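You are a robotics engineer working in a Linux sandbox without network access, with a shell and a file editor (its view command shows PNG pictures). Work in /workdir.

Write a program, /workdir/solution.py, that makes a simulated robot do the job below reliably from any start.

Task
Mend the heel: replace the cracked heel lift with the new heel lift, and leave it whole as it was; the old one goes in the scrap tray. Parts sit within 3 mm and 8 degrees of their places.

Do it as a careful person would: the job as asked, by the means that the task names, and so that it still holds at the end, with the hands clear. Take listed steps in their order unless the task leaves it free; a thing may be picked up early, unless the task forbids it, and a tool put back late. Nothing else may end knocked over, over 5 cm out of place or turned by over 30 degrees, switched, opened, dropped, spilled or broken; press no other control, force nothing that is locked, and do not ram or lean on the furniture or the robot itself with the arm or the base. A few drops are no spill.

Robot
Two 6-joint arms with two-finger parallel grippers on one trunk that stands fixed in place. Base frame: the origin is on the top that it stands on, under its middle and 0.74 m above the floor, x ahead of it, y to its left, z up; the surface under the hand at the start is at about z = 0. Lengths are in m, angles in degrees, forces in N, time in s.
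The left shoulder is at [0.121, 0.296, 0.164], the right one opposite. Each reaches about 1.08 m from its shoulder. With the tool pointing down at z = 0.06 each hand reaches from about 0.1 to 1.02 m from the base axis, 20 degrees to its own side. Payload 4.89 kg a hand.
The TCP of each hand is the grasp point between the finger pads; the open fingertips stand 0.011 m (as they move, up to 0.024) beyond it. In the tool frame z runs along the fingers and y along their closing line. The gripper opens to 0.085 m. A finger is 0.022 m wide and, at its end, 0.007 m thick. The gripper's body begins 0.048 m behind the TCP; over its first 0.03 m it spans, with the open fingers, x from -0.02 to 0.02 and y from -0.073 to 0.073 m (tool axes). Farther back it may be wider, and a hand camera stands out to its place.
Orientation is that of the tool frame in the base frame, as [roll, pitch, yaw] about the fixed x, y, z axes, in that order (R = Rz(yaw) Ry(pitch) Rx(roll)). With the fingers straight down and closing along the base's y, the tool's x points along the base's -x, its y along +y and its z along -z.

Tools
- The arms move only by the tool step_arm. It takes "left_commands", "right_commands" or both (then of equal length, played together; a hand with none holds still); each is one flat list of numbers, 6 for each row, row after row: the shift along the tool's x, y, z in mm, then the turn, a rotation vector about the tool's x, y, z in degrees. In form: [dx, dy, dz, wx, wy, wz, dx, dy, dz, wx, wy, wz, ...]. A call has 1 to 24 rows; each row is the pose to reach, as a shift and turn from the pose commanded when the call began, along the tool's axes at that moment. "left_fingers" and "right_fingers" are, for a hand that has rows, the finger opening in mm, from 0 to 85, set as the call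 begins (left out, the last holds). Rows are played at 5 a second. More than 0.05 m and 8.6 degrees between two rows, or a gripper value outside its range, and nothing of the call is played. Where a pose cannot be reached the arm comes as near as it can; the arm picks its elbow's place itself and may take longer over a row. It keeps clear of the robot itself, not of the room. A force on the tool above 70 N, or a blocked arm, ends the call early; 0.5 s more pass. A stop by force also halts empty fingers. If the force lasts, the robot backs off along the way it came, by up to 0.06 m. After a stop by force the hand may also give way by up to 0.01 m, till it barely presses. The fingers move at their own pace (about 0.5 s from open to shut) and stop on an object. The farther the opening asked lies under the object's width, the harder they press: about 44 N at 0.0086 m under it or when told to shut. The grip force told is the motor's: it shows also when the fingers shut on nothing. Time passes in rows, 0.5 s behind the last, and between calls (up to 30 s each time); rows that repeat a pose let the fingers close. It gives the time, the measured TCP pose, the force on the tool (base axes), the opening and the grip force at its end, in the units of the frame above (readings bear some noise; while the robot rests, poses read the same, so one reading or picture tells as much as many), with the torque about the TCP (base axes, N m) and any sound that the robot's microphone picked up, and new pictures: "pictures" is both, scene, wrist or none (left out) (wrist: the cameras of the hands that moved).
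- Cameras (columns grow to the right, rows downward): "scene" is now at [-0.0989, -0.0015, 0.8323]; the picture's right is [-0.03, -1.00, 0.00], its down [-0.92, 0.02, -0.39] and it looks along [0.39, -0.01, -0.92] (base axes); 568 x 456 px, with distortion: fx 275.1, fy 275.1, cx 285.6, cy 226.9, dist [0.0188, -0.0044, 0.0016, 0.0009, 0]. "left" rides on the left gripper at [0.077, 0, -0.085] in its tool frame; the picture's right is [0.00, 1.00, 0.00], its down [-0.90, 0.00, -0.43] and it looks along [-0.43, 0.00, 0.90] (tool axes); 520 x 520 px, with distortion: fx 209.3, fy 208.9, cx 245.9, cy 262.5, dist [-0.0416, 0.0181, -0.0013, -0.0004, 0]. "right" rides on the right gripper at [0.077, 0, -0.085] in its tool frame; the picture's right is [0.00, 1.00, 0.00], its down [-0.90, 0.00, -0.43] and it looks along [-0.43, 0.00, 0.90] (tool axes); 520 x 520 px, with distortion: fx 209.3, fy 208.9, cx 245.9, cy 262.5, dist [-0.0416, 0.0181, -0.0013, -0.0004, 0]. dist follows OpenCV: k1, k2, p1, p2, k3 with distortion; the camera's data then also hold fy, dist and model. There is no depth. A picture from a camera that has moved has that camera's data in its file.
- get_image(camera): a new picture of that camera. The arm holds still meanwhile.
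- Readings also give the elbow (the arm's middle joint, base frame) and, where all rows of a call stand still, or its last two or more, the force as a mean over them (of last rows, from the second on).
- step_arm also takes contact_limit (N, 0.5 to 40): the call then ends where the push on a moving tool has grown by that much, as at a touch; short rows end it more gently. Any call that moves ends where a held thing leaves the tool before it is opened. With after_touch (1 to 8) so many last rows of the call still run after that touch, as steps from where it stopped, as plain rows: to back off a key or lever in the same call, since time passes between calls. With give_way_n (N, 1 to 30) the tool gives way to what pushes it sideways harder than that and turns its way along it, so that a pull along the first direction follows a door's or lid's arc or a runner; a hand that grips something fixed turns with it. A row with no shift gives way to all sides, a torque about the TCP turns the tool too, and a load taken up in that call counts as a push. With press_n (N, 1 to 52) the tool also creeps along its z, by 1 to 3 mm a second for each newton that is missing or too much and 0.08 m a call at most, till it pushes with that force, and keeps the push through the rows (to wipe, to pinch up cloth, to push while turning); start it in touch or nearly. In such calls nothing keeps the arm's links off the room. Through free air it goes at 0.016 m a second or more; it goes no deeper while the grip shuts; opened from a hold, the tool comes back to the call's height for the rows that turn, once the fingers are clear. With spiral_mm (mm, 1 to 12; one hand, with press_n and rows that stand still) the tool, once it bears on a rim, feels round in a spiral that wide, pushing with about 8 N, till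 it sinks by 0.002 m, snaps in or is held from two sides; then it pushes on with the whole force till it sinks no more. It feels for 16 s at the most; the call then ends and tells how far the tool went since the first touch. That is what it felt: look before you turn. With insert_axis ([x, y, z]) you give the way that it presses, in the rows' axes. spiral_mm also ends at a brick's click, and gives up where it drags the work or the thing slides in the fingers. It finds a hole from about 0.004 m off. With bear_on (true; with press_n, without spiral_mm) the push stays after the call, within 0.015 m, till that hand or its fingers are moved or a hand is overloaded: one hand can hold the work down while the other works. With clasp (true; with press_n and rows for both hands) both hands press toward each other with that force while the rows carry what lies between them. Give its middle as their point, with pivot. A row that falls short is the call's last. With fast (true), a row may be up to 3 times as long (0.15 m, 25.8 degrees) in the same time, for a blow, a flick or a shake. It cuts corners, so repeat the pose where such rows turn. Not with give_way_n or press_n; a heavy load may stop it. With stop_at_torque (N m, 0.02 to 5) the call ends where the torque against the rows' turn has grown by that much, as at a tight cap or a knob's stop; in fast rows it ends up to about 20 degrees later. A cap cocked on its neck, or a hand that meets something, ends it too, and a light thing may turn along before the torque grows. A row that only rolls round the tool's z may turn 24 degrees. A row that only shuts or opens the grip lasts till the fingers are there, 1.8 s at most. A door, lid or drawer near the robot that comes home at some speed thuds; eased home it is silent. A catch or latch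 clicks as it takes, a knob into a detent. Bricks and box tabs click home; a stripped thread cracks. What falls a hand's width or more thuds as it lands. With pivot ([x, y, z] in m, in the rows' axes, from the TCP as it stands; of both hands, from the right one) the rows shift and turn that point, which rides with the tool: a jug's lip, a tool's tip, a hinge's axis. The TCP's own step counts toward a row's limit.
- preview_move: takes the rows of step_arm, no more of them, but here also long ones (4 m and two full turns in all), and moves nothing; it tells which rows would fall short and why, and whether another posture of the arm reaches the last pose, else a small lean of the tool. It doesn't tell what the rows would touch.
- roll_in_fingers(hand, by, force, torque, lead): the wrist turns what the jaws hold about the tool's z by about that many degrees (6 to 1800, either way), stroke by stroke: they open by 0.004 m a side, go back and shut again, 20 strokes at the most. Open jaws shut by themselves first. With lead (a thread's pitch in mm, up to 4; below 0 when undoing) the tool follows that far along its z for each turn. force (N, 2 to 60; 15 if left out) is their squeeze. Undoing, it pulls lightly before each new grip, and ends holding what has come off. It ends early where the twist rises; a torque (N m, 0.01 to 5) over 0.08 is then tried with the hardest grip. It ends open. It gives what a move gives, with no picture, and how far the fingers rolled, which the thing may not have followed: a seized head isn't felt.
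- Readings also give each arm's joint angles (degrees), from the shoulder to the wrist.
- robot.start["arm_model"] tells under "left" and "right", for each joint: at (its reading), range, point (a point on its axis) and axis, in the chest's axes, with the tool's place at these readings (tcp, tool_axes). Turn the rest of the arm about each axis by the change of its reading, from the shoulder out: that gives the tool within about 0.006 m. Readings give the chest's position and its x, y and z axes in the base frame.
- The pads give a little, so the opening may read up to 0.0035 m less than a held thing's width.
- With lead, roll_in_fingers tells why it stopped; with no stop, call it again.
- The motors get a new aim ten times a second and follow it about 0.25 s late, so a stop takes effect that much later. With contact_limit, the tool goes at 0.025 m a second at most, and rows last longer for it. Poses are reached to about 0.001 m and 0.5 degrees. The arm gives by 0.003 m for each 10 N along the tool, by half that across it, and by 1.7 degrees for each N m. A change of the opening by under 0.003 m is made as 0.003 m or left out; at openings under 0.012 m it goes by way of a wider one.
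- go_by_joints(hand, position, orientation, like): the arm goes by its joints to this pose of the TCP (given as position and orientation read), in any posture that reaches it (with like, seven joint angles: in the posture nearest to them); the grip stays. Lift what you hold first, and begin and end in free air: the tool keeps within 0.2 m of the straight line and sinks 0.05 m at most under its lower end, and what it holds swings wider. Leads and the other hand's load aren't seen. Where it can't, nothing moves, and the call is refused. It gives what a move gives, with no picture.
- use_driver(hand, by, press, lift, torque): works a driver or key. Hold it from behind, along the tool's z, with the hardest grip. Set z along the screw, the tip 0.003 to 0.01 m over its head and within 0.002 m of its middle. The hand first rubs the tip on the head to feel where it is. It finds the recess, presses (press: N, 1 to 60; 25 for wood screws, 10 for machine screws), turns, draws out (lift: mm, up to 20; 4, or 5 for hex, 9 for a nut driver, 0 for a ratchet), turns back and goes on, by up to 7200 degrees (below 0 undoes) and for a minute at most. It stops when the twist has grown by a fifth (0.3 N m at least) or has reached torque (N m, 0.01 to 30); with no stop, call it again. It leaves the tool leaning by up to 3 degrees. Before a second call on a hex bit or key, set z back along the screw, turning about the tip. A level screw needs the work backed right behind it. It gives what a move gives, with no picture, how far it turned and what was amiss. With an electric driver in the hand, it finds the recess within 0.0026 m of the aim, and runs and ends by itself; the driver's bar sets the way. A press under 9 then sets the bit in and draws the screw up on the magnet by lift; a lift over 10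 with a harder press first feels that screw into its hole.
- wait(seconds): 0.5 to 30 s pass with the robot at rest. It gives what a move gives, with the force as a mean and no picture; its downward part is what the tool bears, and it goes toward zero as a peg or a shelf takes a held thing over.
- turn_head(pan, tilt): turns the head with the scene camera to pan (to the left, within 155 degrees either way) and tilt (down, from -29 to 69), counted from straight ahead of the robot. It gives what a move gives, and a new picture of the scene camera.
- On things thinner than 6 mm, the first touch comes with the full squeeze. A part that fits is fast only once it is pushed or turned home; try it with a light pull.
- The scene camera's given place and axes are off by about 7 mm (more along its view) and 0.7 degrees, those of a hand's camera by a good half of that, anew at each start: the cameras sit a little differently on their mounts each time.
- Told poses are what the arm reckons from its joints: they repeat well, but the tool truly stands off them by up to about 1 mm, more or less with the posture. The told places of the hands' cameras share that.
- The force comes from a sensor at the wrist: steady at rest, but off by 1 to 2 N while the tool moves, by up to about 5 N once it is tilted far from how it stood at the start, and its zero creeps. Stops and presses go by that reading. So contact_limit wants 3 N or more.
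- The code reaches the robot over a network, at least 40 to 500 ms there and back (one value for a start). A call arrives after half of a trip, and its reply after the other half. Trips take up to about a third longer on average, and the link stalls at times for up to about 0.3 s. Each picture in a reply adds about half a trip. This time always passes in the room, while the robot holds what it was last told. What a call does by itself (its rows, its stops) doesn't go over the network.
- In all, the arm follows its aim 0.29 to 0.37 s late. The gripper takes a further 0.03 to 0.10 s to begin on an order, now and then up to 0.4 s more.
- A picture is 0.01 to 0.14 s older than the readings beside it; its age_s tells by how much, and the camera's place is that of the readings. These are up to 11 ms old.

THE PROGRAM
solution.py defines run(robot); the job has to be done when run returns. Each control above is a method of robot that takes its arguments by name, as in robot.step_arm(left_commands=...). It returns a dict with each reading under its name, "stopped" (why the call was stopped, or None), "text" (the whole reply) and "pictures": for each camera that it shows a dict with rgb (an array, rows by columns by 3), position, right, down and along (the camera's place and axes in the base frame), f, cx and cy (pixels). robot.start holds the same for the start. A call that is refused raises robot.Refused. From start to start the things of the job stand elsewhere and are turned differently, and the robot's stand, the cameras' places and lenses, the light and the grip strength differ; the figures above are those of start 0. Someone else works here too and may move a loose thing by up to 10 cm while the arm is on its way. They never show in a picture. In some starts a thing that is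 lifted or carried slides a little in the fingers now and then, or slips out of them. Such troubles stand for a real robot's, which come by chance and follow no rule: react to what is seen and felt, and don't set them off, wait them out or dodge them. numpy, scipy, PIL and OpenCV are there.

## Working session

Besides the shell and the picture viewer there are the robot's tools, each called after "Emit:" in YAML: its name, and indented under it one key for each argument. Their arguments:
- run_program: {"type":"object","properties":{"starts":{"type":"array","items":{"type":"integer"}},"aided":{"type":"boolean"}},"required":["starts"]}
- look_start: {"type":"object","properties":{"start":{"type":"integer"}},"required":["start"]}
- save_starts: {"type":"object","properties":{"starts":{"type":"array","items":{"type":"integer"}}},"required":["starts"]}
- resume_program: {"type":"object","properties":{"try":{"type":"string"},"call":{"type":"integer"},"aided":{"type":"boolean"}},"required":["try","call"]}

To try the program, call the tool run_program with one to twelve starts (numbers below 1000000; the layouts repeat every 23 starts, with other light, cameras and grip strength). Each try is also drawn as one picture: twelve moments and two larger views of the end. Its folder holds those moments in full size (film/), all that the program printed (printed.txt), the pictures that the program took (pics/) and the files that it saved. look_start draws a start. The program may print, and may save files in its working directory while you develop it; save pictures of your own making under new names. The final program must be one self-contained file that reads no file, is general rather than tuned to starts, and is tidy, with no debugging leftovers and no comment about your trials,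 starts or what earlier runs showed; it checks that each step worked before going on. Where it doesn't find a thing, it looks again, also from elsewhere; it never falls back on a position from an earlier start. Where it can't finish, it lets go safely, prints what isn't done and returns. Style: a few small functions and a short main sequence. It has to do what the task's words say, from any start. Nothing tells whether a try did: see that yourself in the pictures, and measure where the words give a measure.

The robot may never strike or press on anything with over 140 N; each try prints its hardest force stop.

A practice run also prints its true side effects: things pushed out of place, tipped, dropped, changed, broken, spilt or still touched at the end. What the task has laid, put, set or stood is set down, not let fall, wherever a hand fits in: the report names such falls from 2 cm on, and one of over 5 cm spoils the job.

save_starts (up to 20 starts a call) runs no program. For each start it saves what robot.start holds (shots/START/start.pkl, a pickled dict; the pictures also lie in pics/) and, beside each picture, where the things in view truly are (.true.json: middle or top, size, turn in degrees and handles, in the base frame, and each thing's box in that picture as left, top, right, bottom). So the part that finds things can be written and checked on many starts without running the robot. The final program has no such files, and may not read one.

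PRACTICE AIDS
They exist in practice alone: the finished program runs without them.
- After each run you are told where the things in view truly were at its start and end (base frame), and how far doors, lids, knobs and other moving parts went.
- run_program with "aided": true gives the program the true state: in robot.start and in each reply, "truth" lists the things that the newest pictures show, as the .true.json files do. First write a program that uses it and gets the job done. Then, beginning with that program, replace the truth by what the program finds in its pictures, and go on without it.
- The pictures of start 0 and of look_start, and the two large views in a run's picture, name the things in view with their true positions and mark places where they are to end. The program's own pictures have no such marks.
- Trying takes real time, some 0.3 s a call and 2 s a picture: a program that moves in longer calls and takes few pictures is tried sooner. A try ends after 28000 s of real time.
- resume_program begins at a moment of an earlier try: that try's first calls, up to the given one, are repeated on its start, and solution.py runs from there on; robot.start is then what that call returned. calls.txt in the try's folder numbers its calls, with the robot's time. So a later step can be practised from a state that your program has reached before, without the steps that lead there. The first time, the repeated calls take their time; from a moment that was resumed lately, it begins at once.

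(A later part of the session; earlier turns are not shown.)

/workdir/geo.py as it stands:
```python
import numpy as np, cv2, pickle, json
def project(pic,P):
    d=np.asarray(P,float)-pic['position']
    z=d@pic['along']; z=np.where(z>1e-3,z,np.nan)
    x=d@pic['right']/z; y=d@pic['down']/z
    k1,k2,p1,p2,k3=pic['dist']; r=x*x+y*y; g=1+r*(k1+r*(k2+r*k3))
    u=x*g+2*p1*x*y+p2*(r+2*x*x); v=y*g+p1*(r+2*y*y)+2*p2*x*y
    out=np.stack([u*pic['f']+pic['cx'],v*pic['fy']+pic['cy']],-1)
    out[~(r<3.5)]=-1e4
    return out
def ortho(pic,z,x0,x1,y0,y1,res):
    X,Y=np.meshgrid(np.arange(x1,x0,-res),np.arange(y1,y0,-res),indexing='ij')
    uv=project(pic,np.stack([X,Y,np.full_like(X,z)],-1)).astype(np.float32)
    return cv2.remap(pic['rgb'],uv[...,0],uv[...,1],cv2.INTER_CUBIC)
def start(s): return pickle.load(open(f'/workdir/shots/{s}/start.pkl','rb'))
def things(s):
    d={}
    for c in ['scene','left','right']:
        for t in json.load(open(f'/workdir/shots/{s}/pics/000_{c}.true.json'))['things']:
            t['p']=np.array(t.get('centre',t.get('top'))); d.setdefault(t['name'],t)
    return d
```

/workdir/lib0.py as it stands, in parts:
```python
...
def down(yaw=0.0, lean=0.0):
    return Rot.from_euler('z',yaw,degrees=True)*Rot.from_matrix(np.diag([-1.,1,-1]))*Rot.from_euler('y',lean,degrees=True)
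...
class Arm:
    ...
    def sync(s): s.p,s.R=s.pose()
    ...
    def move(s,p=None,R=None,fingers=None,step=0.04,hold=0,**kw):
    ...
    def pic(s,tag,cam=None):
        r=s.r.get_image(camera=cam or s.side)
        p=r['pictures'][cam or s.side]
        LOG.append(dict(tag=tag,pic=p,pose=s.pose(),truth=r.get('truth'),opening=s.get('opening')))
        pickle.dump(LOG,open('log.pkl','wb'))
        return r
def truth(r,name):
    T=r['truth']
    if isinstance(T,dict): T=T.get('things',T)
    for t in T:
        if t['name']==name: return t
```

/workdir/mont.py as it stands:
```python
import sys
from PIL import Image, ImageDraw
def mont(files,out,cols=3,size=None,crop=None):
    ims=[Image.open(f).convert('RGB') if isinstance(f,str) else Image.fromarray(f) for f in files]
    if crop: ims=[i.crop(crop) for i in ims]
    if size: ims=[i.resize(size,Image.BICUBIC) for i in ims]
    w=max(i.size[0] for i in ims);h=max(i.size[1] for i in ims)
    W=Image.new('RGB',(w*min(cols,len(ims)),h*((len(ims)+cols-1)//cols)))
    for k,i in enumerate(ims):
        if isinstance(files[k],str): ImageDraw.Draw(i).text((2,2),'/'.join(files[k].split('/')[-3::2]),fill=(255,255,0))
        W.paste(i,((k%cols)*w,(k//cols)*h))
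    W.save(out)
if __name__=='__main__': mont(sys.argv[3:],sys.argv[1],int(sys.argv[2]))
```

View /workdir/m0.png

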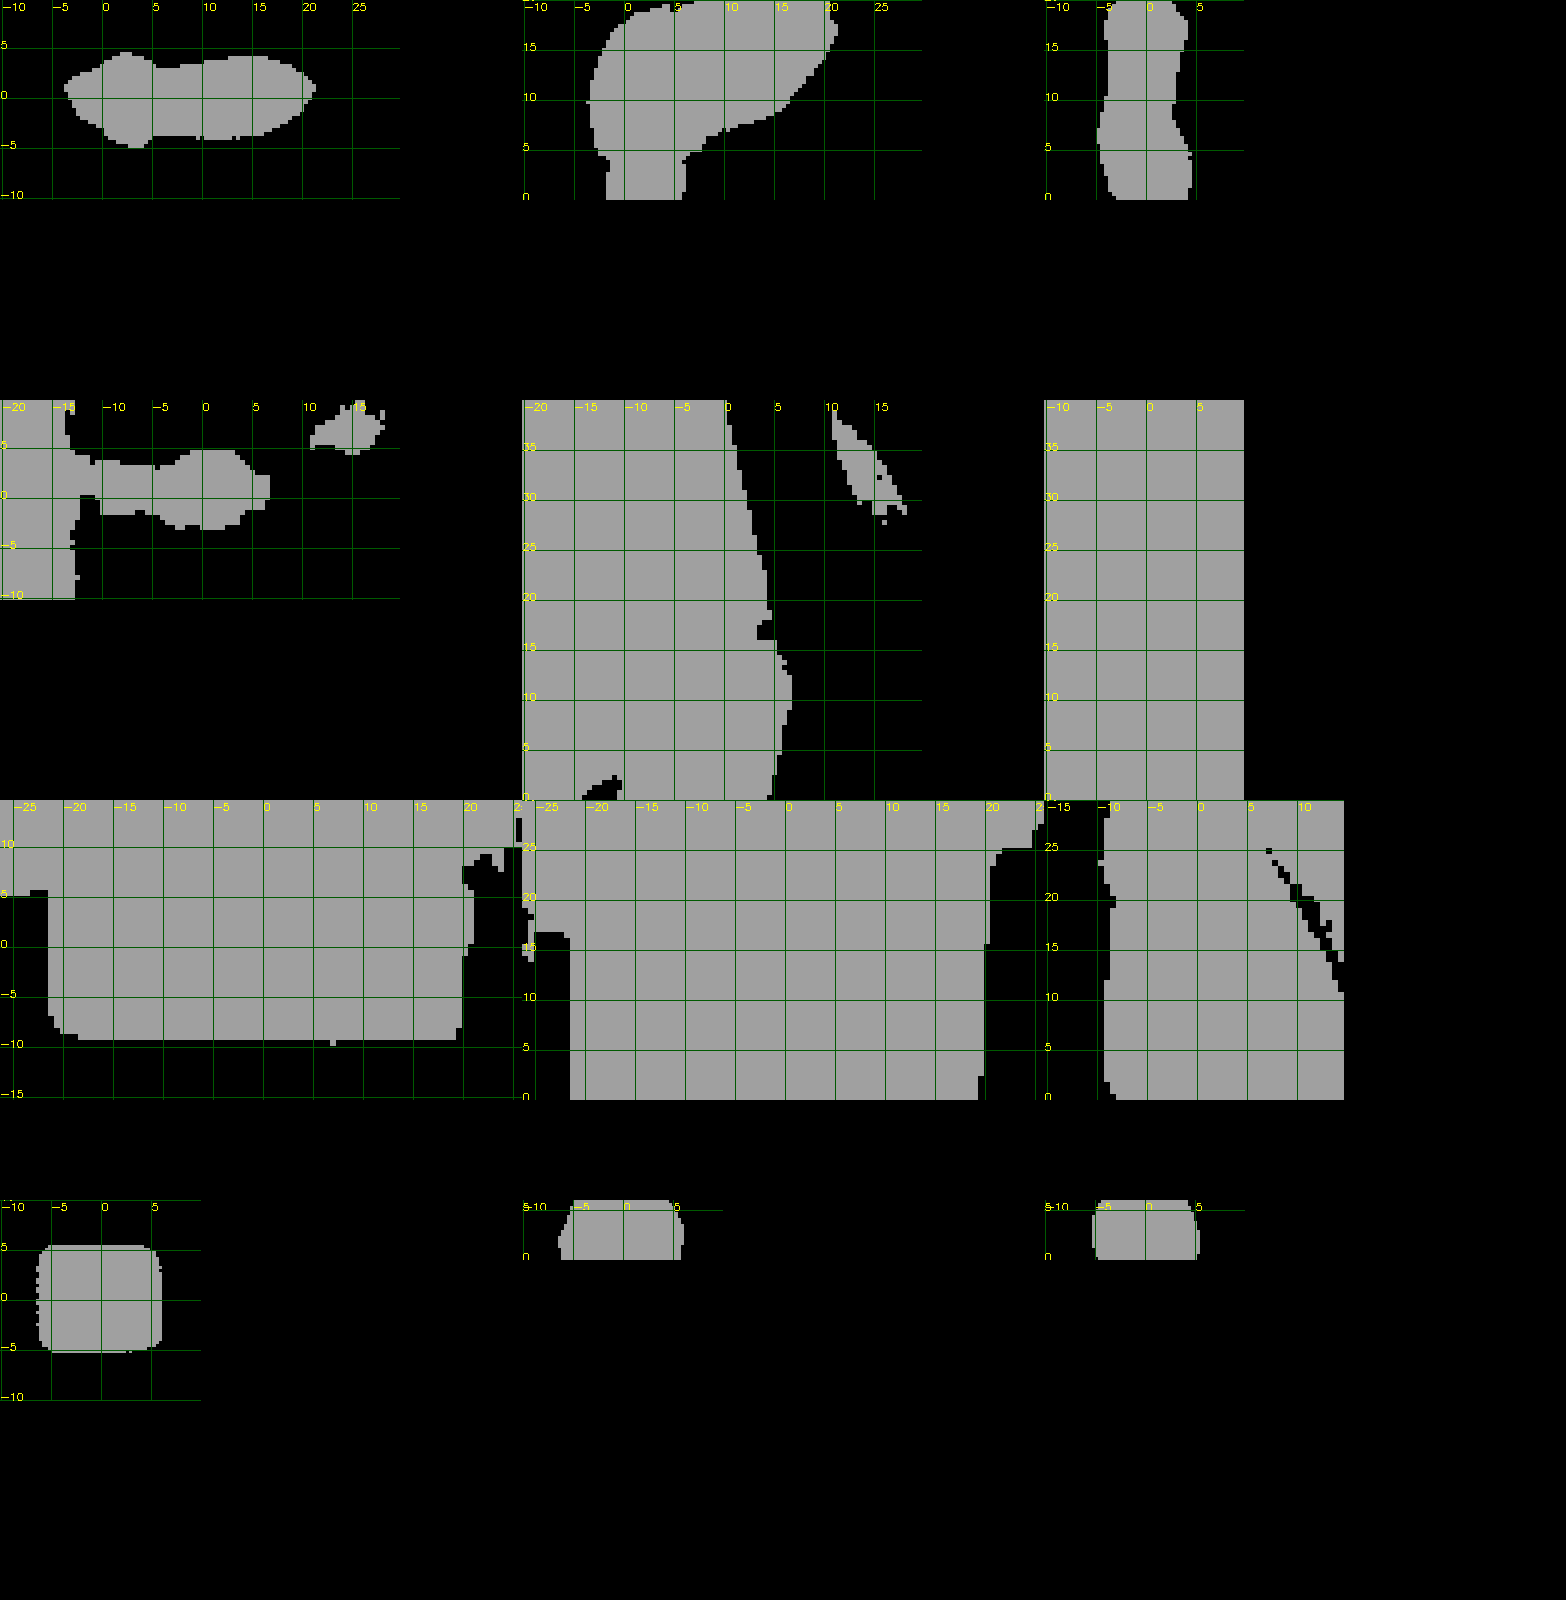

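```bash
cd /workdir; cat lib0.py > solution.py; cat >> solution.py <<'E'
def run(robot):
    A=Arm(robot,'left');B=Arm(robot,'right')
    A.move([0.45,0.12,0.36],down(0),fingers=70)
    B.move([0.42,-0.06,0.45],down(90,-64)); B.pic('grip_side')
    A.move([0.45,0.12,0.36],down(90)); B.pic('grip_front')
    A.move([0.45,0.12,0.36],down(-89),fingers=50); B.pic('grip_back')
    B.move([0.55,-0.23,0.4],down(0,0))
    A.move([0.4,0.55,0.4],down(-90),fingers=85)
    A.move([0.56,0.56,0.36],down(-107,-30)); A.pic('leaf')
    A.move([0.4,0.4,0.4],down(0,0))
    A.move([0.4,0.05,0.36],down(0,0))
    A.move([0.30,0.0,0.24],down(0,-45)); A.pic('shoe')
    A.move([0.30,0.0,0.3],down(0,0))
    A.move([0.25,0.2,0.3],down(-90,0))
    A.move([0.15,0.12,0.13],down(-100,-40)); A.pic('post')
    print(A.last['text'])
E
```

```text
(no output)
```

Emit:
run_program:
  starts: [22]
  aided: true

```text
start 22: the program ran to its end; ended at 39 s after 19 calls; force stops 0; side effects: none; picture: runs/006_start22/film.png
truly, at the start (base frame, m): new heel lift middle [0.176, -0.021, 0.005], turned 12.0 degrees; medium heel lift middle [0.33, 0.11, 0.15], turned -90.0 degrees; narrow heel lift middle [0.33, 0.11, 0.16], turned -90.0 degrees; rubber heel tip middle [0.33, 0.11, 0.17], turned -90.0 degrees; cracked heel lift middle [0.33, 0.11, 0.14], turned -90.0 degrees; heel scrap top [0.416, -0.187, 0.004], turned -93.0 degrees; leaflet middle [0.546, 0.238, 0.133], turned -107.0 degrees; scrap tray middle [0.416, -0.187, 0.013], turned -93.0 degrees; polish tin lid middle [0.73, -0.38, 0.019], turned -90.0 degrees; polish tin middle [0.73, -0.38, 0.011], turned -90.0 degrees
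truly, at the end (base frame, m): new heel lift middle [0.176, -0.021, 0.005], turned 12.0 degrees; medium heel lift middle [0.33, 0.11, 0.15], turned -90.0 degrees; narrow heel lift middle [0.33, 0.11, 0.16], turned -90.0 degrees; rubber heel tip middle [0.33, 0.11, 0.17], turned -90.0 degrees; cracked heel lift middle [0.33, 0.11, 0.14], turned -90.0 degrees; heel scrap top [0.416, -0.187, 0.004], turned -93.0 degrees; leaflet middle [0.546, 0.238, 0.133], turned -107.0 degrees; scrap tray middle [0.416, -0.187, 0.013], turned -93.0 degrees; polish tin lid middle [0.73, -0.38, 0.019], turned -90.0 degrees
5 0.12 0.36] err [-0.7  0.  -0.3] [ 0.1 -0.2  0. ] F [0.7, -0.3, 0.0] [0.02, 0.12, 0.01] open 0.0704 0.0 None []
right t 5.5 cmd [ 0.42 -0.06  0.45] err [ 0.7 -0.2  0.5] [ 0.1  -0.22 -0.15] F [-4.0, 0.0, -5.2] [0.68, -0.21, -0.51] open 0.0851 0.1 None []
left t 8.9 cmd [0.45 0.12 0.36] err [-0.3 -0.3 -0.4] [0. 0. 0.] F [0.0, -0.5, -0.2] [0.06, 0.01, -0.01] open 0.0704 0.0 None []
left t 14.4 cmd [0.45 0.12 0.36] err [-0.4 -0.4  0.1] [-0.1  0.1 -0.3] F [0.2, -0.3, 0.0] [0.03, 0.04, 0.0] open 0.0504 0.1 None []
right t 18.2 cmd [ 0.55 -0.23  0.4 ] err [-0.1 -0.4  0.4] [ 0. -0. -0.] F [-0.4, 0.7, 0.2] [-0.11, -0.05, 0.0] open 0.0851 0.0 None []
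left t 21.1 cmd [0.4  0.55 0.4 ] err [-1.  -0.7 -0.2] [-0.2 -0.3 -0.2] F [-0.3, -0.8, 0.2] [0.1, -0.06, 0.0] open 0.0851 0.0 None []
left t 22.9 cmd [0.56 0.56 0.36] err [-0.1  0.  -0.1] [ 0.1  -0.03  0.1 ] F [1.6, 0.1, -1.9] [-0.16, 0.19, -0.09] open 0.0851 0.0 None []
left t 26.7 cmd [0.4 0.4 0.4] err [-0.2  0.3 -0.6] [ 0.3 -0.2  0.1] F [0.7, 0.2, -0.5] [-0.01, 0.12, 0.01] open 0.0851 0.1 None []
left t 29.2 cmd [0.4  0.05 0.36] err [-0.7 -0.1  0. ] [ 0.4 -0.2  0. ] F [0.1, -0.4, -0.2] [0.04, 0.02, 0.0] open 0.0851 0.0 None []
left t 31.2 cmd [0.3  0.   0.24] err [ 0.2  0.1 -0.5] [-0.07 -0.2  -0.17] F [-1.5, -2.7, -1.5] [0.27, -0.23, 0.27] open 0.0851 0.2 None []
left t 33.4 cmd [ 0.3 -0.   0.3] err [-0.6  0.5 -0.2] [-0.2  0.1  0.2] F [0.2, -0.3, -0.5] [0.04, 0.03, -0.01] open 0.0851 0.2 None []
left t 36.5 cmd [0.25 0.2  0.3 ] err [-0.2  0.2 -0.2] [ 0.  0. -0.] F [0.6, -1.1, -0.5] [0.14, 0.08, 0.0] open 0.0851 0.1 None []
left t 38.5 cmd [0.15 0.12 0.13] err [-0.1  0.4 -0.5] [-0.07 -0.38  0.32] F [2.2, 0.5, -2.3] [-0.26, 0.23, -0.18] open 0.0851 0.1 None []
t: 38.5
left_position: [0.1499, 0.1204, 0.1295]
left_orientation: [179.5, 40.0, 80.0]
left_force: [2.2, 0.5, -2.3]
left_torque: [-0.26, 0.23, -0.18]
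left_opening: 0.0851
left_grasp_force: 0.1
left_joint angles: [5.6, -56.8, 0.0, 158.1, 98.2, 50.0, -95.3]
left_elbow: [-0.295, 0.4481, 0.3971]
right_position: [0.5499, -0.2304, 0.4]
right_orientation: [180.0, 0.0, -179.9]
right_force: [-0.3, 0.6, 0.2]
right_torque: [-0.08, -0.02, 0.0]
right_opening: 0.0851
right_grasp_force: 0.1
right_joint angles: [6.4, 2.7, 0.0, 79.5, 82.1, 90.0, 6.4]
right_elbow: [0.0791, -0.4112, 0.5889]
left joints allow a turn about the tool's z of: [80.0, -10.0]
chest position: [0.0001, 0.0001, 0.164]
chest axes: [[1.0, 0.0, 0.0], [0.0, 1.0, 0.0], [0.0, 0.0, 1.0]]
head pan, tilt: [-5.5, 64.3]
```

```bash
cd /workdir; python3 - <<'E'
from geo import *
from mont import mont
L=pickle.load(open('runs/006_start22/log.pkl','rb'))
def plane(pic,o,a,b,lim,res,step):
    U,V=np.meshgrid(np.arange(lim[0],lim[1],res),np.arange(lim[3],lim[2],-res))
    uv=project(pic,np.array(o)+U[...,None]*np.array(a)+V[...,None]*np.array(b)).astype(np.float32)
    im=cv2.remap(pic['rgb'],uv[...,0],uv[...,1],cv2.INTER_CUBIC); im=(255*(im/255)**.7).astype(np.uint8); o=im.copy()
    for g in np.arange(-.4,.4,step):
        u=int(round((g-lim[0])/res));v=int(round((lim[3]-g)/res))
        cv2.line(o,(u,0),(u,999),(255,255,255));cv2.line(o,(0,v),(999,v),(255,255,255))
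        cv2.putText(im,'%d'%round(g*100),(u,10),0,.4,(255,255,0));cv2.putText(im,'%d'%round(g*100),(0,v),0,.4,(255,255,0))
    return (im*.75+o*.25).astype(np.uint8)
ims=[plane(L[0]['pic'],[.45,.11,.36],[1,0,0],[0,0,1],(-.13,.13,-.04,.22),.0005,.02),
plane(L[1]['pic'],[.45,.11,.36],[1,0,0],[0,0,1],(-.13,.13,-.04,.22),.0005,.02),
plane(L[2]['pic'],[.45,.11,.36],[1,0,0],[0,0,1],(-.13,.13,-.04,.22),.0005,.02),
L[3]['pic']['rgb'][::-1,::-1].copy(),
plane(L[4]['pic'],[.33,.11,0],[0,-1,0],[0,0,1],(-.06,.252,-.04,.27),.0006,.02),
plane(L[5]['pic'],[0,.0,0],[1,0,0],[0,0,1],(-.16,.152,-.04,.27),.0006,.02)]
mont(ims,'m0.png',3)
E
```

```text
(no output)
```

View /workdir/m0.png

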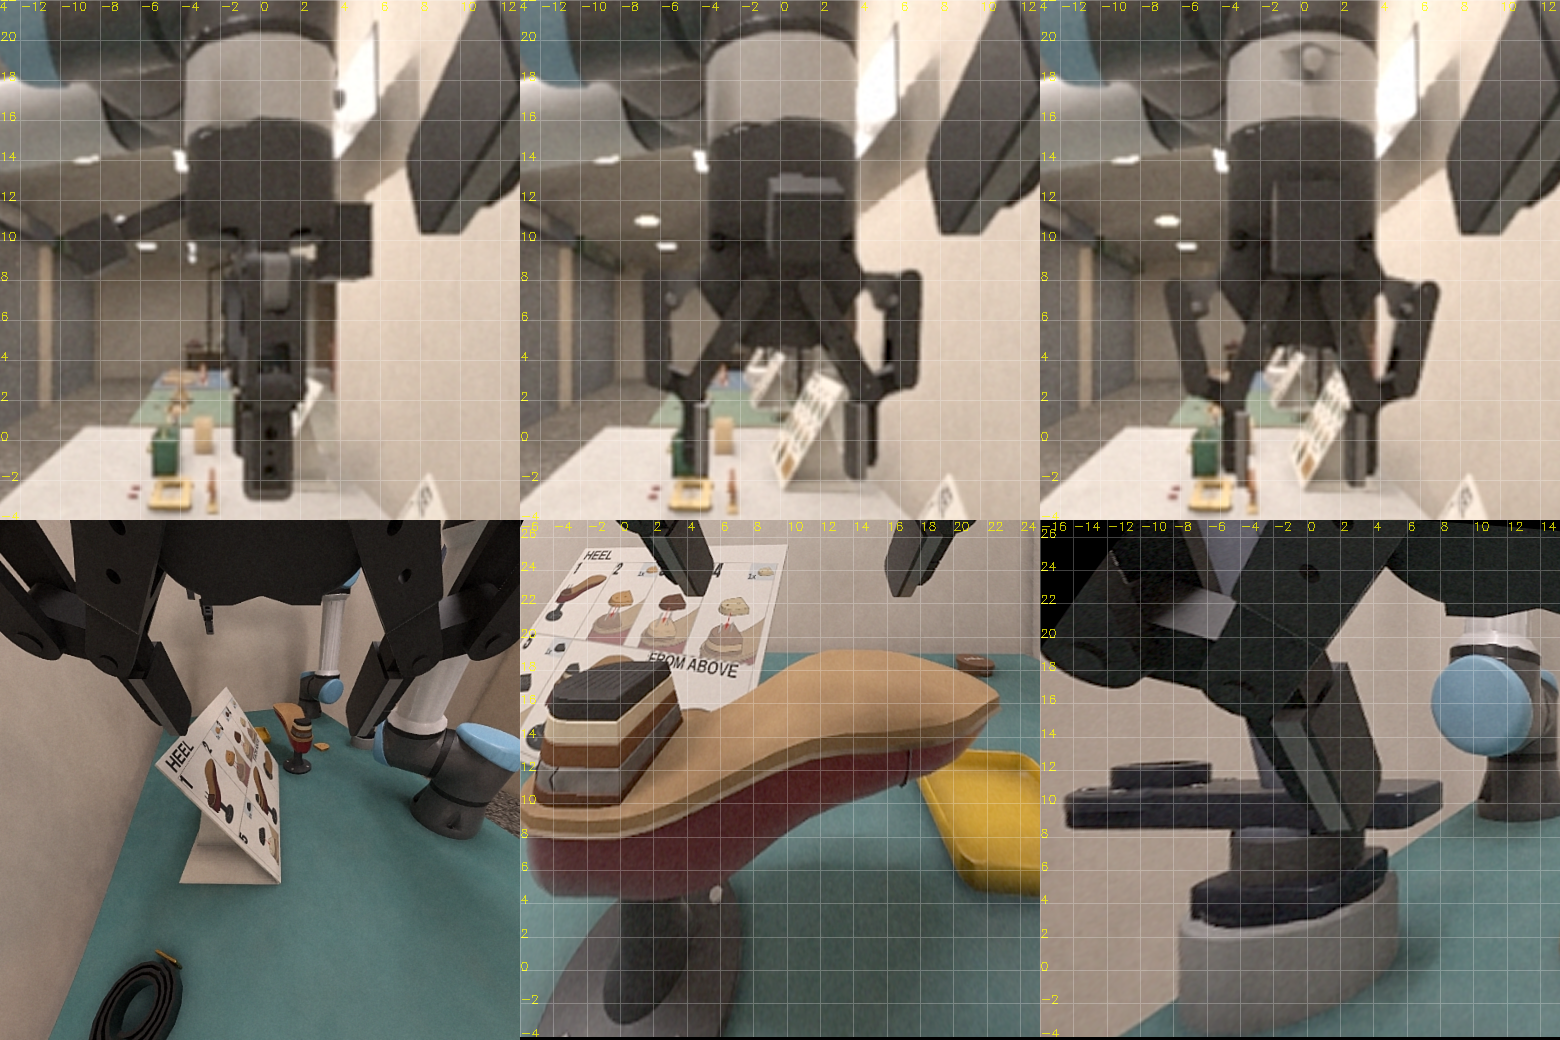

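```bash
cd /workdir; grep -E " 22[0-9]\.[0-9] s" runs/005_start4/calls.txt
cat lib0.py > solution.py; cat >> solution.py <<'E'
def run(robot):
    A=Arm(robot,'left')
    h=np.array([0.23,0.2105,0])
    def settle(p,R):
        A.sync(); A.move(p,R); A.sync(); A.move(p,R)
    for mode in (dict(press_n=12,give_way_n=2),dict(press_n=12,spiral_mm=4),dict(press_n=14)):
      for dx,dy,a in [(1.5,0,0),(0,-1.5,0),(0,3,0),(2.5,2,0),(0,0,5)]:
        print('TRY',dx,dy,a,mode)
        o=np.array([dx,dy,0])/1000
        settle(h+o+[0,0,0.2],down(90+a))
        A.move(h+o+[0,0,0.18],step=0.0015,contact_limit=5)
        A.move(hold=8,**mode)
        r=A.pic('ins'); print(truth(r,'cracked heel lift'))
        A.sync();A.move([A.p[0],A.p[1],0.21],step=0.01)
E
```

```text
151 220.9 s step_arm
152 221.1 s get_image
153 223.2 s step_arm
154 225.9 s step_arm
155 227.7 s step_arm
156 228.7 s step_arm
157 229.7 s step_arm
```

Emit:
resume_program:
  try: "005_start4"
  call: 155
  aided: true

```text
start 4: the program ran to its end; ended at 395 s after 90 calls; force stops 0; side effects: heel lift old is still touched; picture: runs/007_start4/film.png
truly, at the start (base frame, m): new heel lift middle [0.191, -0.023, 0.005], turned -105.0 degrees; medium heel lift middle [0.23, 0.21, 0.15], turned -90.0 degrees; narrow heel lift middle [0.23, 0.21, 0.16], turned -90.0 degrees; rubber heel tip middle [0.23, 0.21, 0.17], turned -90.0 degrees; cracked heel lift middle [0.23, 0.21, 0.14], turned -90.0 degrees; heel scrap top [0.206, -0.188, 0.004], turned -95.0 degrees; leaflet middle [0.574, 0.31, 0.133], turned -86.0 degrees
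truly, at the end (base frame, m): new heel lift middle [0.191, -0.023, 0.005], turned -105.0 degrees; medium heel lift middle [0.33, 0.63, 0.005], turned -90.0 degrees; narrow heel lift middle [0.33, 0.54, 0.005], turned -90.0 degrees; rubber heel tip middle [0.33, 0.449, 0.005], turned -90.0 degrees; cracked heel lift middle [0.23, 0.21, 0.187], turned -85.0 degrees; heel scrap top [0.206, -0.188, 0.004], turned -95.0 degrees; leaflet middle [0.574, 0.31, 0.133], turned -86.0 degrees; scrap tray middle [0.206, -0.188, 0.013], turned -95.0 degrees
 cmd [0.2302 0.2137 0.194 ] err [ 0.7 -0.3 -0.2] [-0.2 -0.1 -0.1] F [0.0, -0.2, 12.4] [0.11, 0.21, -0.04] open 0.0547 45.5 None []
{'name': 'cracked heel lift', 'centre': [0.231, 0.213, 0.176], 'size': [0.055, 0.055, 0.01], 'yaw': -90.0, 'tilt': 1, 'foot_top_z': [0.171, 0.181]}
left t 378.6 cmd [0.2309 0.2134 0.21  ] err [-0.8  0.2 -5.4] [0.3 0.6 0.1] F [0.4, -0.2, -0.2] [0.08, 0.08, 0.0] open 0.0547 45.8 None []
TRY 2.5 2 0 {'press_n': 14}
left t 379.5 cmd [0.2325 0.2125 0.2   ] err [-0.2 -0.3  0.4] [ 0.1 -0.2  0.2] F [1.1, -0.5, 0.1] [0.11, 0.15, -0.02] open 0.0547 46.2 None []
left t 380.5 cmd [0.2325 0.2125 0.2   ] err [-0.3 -0.2  0. ] [ 0.1 -0.2 -0.3] F [1.0, -0.2, -0.1] [0.07, 0.14, 0.0] open 0.0547 45.3 None []
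left t 382.6 cmd [0.2325 0.2125 0.18  ] err [-0.1  0.3 14. ] [ 0.1 -0.2 -0.3] F [0.8, -0.5, 1.1] [0.09, 0.12, 0.01] open 0.0547 46.1 stopped in row 7 (left hand): the force on the tool changed by as much as was asked; the commanded pose now lies on the row's line, as far along as the tool got []
left t 385.1 cmd [0.2324 0.2128 0.194 ] err [ 0.3 -0.3 -0.1] [-0.3 -0.1 -0.1] F [-1.4, 1.1, 13.8] [-0.03, 0.14, -0.04] open 0.0547 45.9 None []
{'name': 'cracked heel lift', 'centre': [0.233, 0.212, 0.176], 'size': [0.055, 0.055, 0.01], 'yaw': -90.0, 'tilt': 1, 'foot_top_z': [0.171, 0.182]}
left t 386.6 cmd [0.2327 0.2125 0.21  ] err [-0.1 -0.2 -4.4] [0.3 0.2 0.1] F [0.4, -0.7, -0.3] [0.12, 0.08, -0.02] open 0.0547 45.6 None []
TRY 0 0 5 {'press_n': 14}
left t 387.5 cmd [0.23   0.2105 0.2   ] err [0.3 0.2 0. ] [0.08 0.21 0.  ] F [1.3, -0.5, -0.2] [0.09, 0.2, 0.01] open 0.0547 45.9 None []
left t 388.5 cmd [0.23   0.2105 0.2   ] err [-0.6  0.5  0. ] [-0.48 -0.24  0.  ] F [0.7, -0.7, 0.2] [0.11, 0.12, 0.01] open 0.0547 46.1 None []
left t 390.9 cmd [0.23   0.2105 0.18  ] err [-0.4  0.5 12.5] [-0.48 -0.24  0.  ] F [1.0, -0.9, 0.6] [0.16, 0.12, 0.01] open 0.0547 46.1 stopped in row 8 (left hand): the force on the tool changed by as much as was asked; the commanded pose now lies on the row's line, as far along as the tool got []
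left t 393.4 cmd [0.2296 0.211  0.1925] err [ 0.  -0.1 -0.2] [ 0.01 -0.1  -0.4 ] F [-2.0, 1.1, 14.5] [0.11, 0.23, -0.2] open 0.0547 45.4 None []
{'name': 'cracked heel lift', 'centre': [0.23, 0.21, 0.175], 'size': [0.055, 0.055, 0.01], 'yaw': -85.0, 'tilt': 1, 'foot_top_z': [0.169, 0.18]}
left t 394.9 cmd [0.2296 0.2109 0.21  ] err [ 0.4 -0.1 -4.7] [-0.01  0.1   0.4 ] F [0.5, -0.3, -0.8] [0.08, 0.07, 0.01] open 0.0547 45.6 None []
```

```bash
cd /workdir; sed -e 's/the force on the tool changed by as much as was asked.*got/TOUCH/' -e "s/'size'.*'yaw'/yaw/" -e 's/left t //' -e 's/(left hand)://' -e "s/'foot_top.*//" -e "s/'name': 'cracked heel lift', //" -e 's/cmd.*err/err/' -e 's/open 0.0547//' runs/007_start4/printed.txt | awk '/TRY/{n=0} {n++; if(n==1||n==4||n==5||n==6) print}' | cut -c1-420
```

```text
TRY 1.5 0 0 {'press_n': 12, 'give_way_n': 2}
231.3 err [ 0.5 -0.2 17.6] [-0.  -0.1 -0.3] F [1.2, -0.1, 1.1] [0.06, 0.17, 0.01]  46.2 stopped in row 5  TOUCH []
233.9 err [ 0.2 -0.5 -0.7] [-0.1 -0.2  0. ] F [2.4, 0.9, 10.3] [0.0, 0.16, 0.02]  45.7 None []
{'centre': [0.232, 0.209, 0.176], yaw: -90.0, 'tilt': 0, 
TRY 0 -1.5 0 {'press_n': 12, 'give_way_n': 2}
239.8 err [-0.4  1.   9.5] [ 0.  -0.1  0.2] F [0.9, 0.1, -0.8] [0.07, 0.09, 0.0]  46.3 stopped in row 10  TOUCH []
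242.4 err [  0.7   0.  -28.8] [-0.1  0.1 -0. ] F [0.6, 2.0, 13.8] [0.09, 0.48, -0.03]  45.5 None []
{'centre': [0.23, 0.209, 0.14], yaw: -90.0, 'tilt': 0, 
TRY 0 3 0 {'press_n': 12, 'give_way_n': 2}
248.1 err [ 0.1 -0.3 16.9] [ 0.  -0.1  0.2] F [1.3, -0.7, 0.9] [0.08, 0.18, 0.0]  45.9 stopped in row 5  TOUCH []
250.7 err [0.4 0.1 0. ] [-0.2 -0.2  0. ] F [2.4, 0.2, 10.4] [0.15, 0.19, -0.01]  45.9 None []
{'centre': [0.23, 0.213, 0.176], yaw: -90.0, 'tilt': 0, 
TRY 2.5 2 0 {'press_n': 12, 'give_way_n': 2}
255.9 err [ 0.4  0.2 16.8] [ 0.  -0.1  0.2] F [0.7, -1.1, 0.7] [0.16, 0.11, 0.0]  46.2 stopped in row 6  TOUCH []
258.4 err [ 0.3 -0.2 -0.1] [-0.3  0.1 -0. ] F [1.2, 0.5, 13.5] [-0.01, 0.17, 0.02]  44.9 None []
{'centre': [0.233, 0.212, 0.176], yaw: -90.0, 'tilt': 0, 
TRY 0 0 5 {'press_n': 12, 'give_way_n': 2}
263.5 err [ 0.  -1.  15.1] [ 0.33 -0.37 -0.2 ] F [1.1, 0.5, 0.8] [-0.07, 0.17, -0.01]  45.8 stopped in row 5  TOUCH []
266.1 err [ 0.   0.1 -0.1] [-0.2  -0.02 -0.3 ] F [1.4, 0.9, 10.8] [0.01, 0.06, -0.12]  45.9 None []
{'centre': [0.23, 0.209, 0.175], yaw: -85.0, 'tilt': 1, 
TRY 1.5 0 0 {'press_n': 12, 'spiral_mm': 4}
271.3 err [-0.6  0.  15.1] [-0.3 -0.   0. ] F [0.0, 0.1, 0.1] [0.0, 0.14, 0.0]  45.7 stopped in row 6  TOUCH []
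292.1 err [ -0.7  -0.5 -35.6] [ 0.    1.5  -0.21] F [0.1, 13.6, 7.5] [0.04, 0.02, -0.04]  45.4 None ['the left tool went since the first touch: [-0.0005, -0.0002, -0.0012]']
{'centre': [0.23, 0.209, 0.14], yaw: -90.0, 'tilt': 0, 
TRY 0 -1.5 0 {'press_n': 12, 'spiral_mm': 4}
298.3 err [-0.4  0.6 13.4] [-0.  -0.1 -0.2] F [0.4, 0.9, -0.2] [0.01, 0.06, 0.0]  45.7 stopped in row 7  TOUCH []
315.1 err [  0.8   1.2 -35.2] [-1.5   0.9   0.09] F [0.7, 0.0, 0.7] [0.01, 0.12, 0.02]  45.8 stopped in row 9  it sank and bears again, or is held from two sides; the commanded pose is now the measured one ['the left tool went since the first touch: [0.0006, 0.001, -0.0016]']
{'centre': [0.23, 0.21, 0.14], yaw: -90.0, 'tilt': 0, 
TRY 0 3 0 {'press_n': 12, 'spiral_mm': 4}
321.4 err [ 0.8 -0.9 14.8] [-0.1  0.1 -0.1] F [1.7, -0.4, 1.0] [0.08, 0.2, 0.01]  45.9 stopped in row 7  TOUCH []
326.8 err [  0.   -2.1 -36.7] [-0.4  0.4 -0.1] F [0.5, -0.6, 2.0] [0.1, 0.07, -0.02]  45.9 stopped in row 9  it sank and bears again, or is held from two sides; the commanded pose is now the measured one ['the left tool went since the first touch: [-0.0002, -0.002, -0.0365]']
{'centre': [0.23, 0.21, 0.14], yaw: -90.0, 'tilt': 0, 
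TRY 2.5 2 0 {'press_n': 12, 'spiral_mm': 4}
333.0 err [-0.5 -0.2 14.2] [-0.1 -0.1  0.3] F [1.0, -0.5, 0.5] [0.09, 0.13, 0.01]  45.5 stopped in row 7  TOUCH []
339.6 err [ -2.1  -2.  -36.4] [-0.1  0.6 -0.1] F [0.5, 0.1, 1.0] [0.0, 0.05, 0.01]  45.8 stopped in row 9  it sank and bears again, or is held from two sides; the commanded pose is now the measured one ['the left tool went since the first touch: [-0.0021, -0.002, -0.0362]']
{'centre': [0.23, 0.21, 0.14], yaw: -90.0, 'tilt': 0, 
TRY 0 0 5 {'press_n': 12, 'spiral_mm': 4}
346.1 err [-0.1  0.5 12.5] [-0.31  0.07  0.2 ] F [0.6, 0.0, 0.7] [0.02, 0.11, 0.0]  45.6 stopped in row 8  TOUCH []
351.0 err [-0.3 -1.8  0.2] [ 1.02 -0.22 -1.  ] F [1.6, -0.4, 0.6] [0.12, 0.12, 0.01]  45.9 stopped in row 9  it sank and bears again, or is held from two sides; the commanded pose is now the measured one ['the left tool went since the first touch: [-0.0002, -0.0019, -0.0001]']
{'centre': [0.23, 0.209, 0.175], yaw: -86.0, 'tilt': 1, 
TRY 1.5 0 0 {'press_n': 14}
356.7 err [-0.5 -0.6 12.5] [-0.4  0.  -0.3] F [0.3, -0.2, 0.0] [0.05, 0.14, -0.01]  45.8 stopped in row 8  TOUCH []
359.3 err [ -0.2   0.  -28.1] [ 0.1  0.2 -0. ] F [-3.2, 0.8, 1.9] [0.04, 0.29, 0.05]  45.5 None []
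{'centre': [0.23, 0.209, 0.146], yaw: -90.0, 'tilt': 0, 
TRY 0 -1.5 0 {'press_n': 14}
365.7 err [ 0.5  0.4 12.1] [ 0.2 -0.1  0.2] F [0.2, 0.8, -0.3] [0.0, 0.03, -0.01]  45.6 stopped in row 9  TOUCH []
368.2 err [  0.    0.4 -33.8] [0. 0. 0.] F [-0.1, 4.8, 1.8] [0.07, 0.05, -0.02]  46.0 None []
{'centre': [0.23, 0.209, 0.14], yaw: -90.0, 'tilt': 1, 
TRY 0 3 0 {'press_n': 14}
374.6 err [ 0.2  0.2 14. ] [-0.4 -0.2  0.2] F [0.9, 0.3, -0.1] [-0.02, 0.12, 0.0]  45.8 stopped in row 7  TOUCH []
377.1 err [ 0.7 -0.3 -0.2] [-0.2 -0.1 -0.1] F [0.0, -0.2, 12.4] [0.11, 0.21, -0.04]  45.5 None []
{'centre': [0.231, 0.213, 0.176], yaw: -90.0, 'tilt': 1, 
TRY 2.5 2 0 {'press_n': 14}
382.6 err [-0.1  0.3 14. ] [ 0.1 -0.2 -0.3] F [0.8, -0.5, 1.1] [0.09, 0.12, 0.01]  46.1 stopped in row 7  TOUCH []
385.1 err [ 0.3 -0.3 -0.1] [-0.3 -0.1 -0.1] F [-1.4, 1.1, 13.8] [-0.03, 0.14, -0.04]  45.9 None []
{'centre': [0.233, 0.212, 0.176], yaw: -90.0, 'tilt': 1, 
TRY 0 0 5 {'press_n': 14}
390.9 err [-0.4  0.5 12.5] [-0.48 -0.24  0.  ] F [1.0, -0.9, 0.6] [0.16, 0.12, 0.01]  46.1 stopped in row 8  TOUCH []
393.4 err [ 0.  -0.1 -0.2] [ 0.01 -0.1  -0.4 ] F [-2.0, 1.1, 14.5] [0.11, 0.23, -0.2]  45.4 None []
{'centre': [0.23, 0.21, 0.175], yaw: -85.0, 'tilt': 1, 
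```

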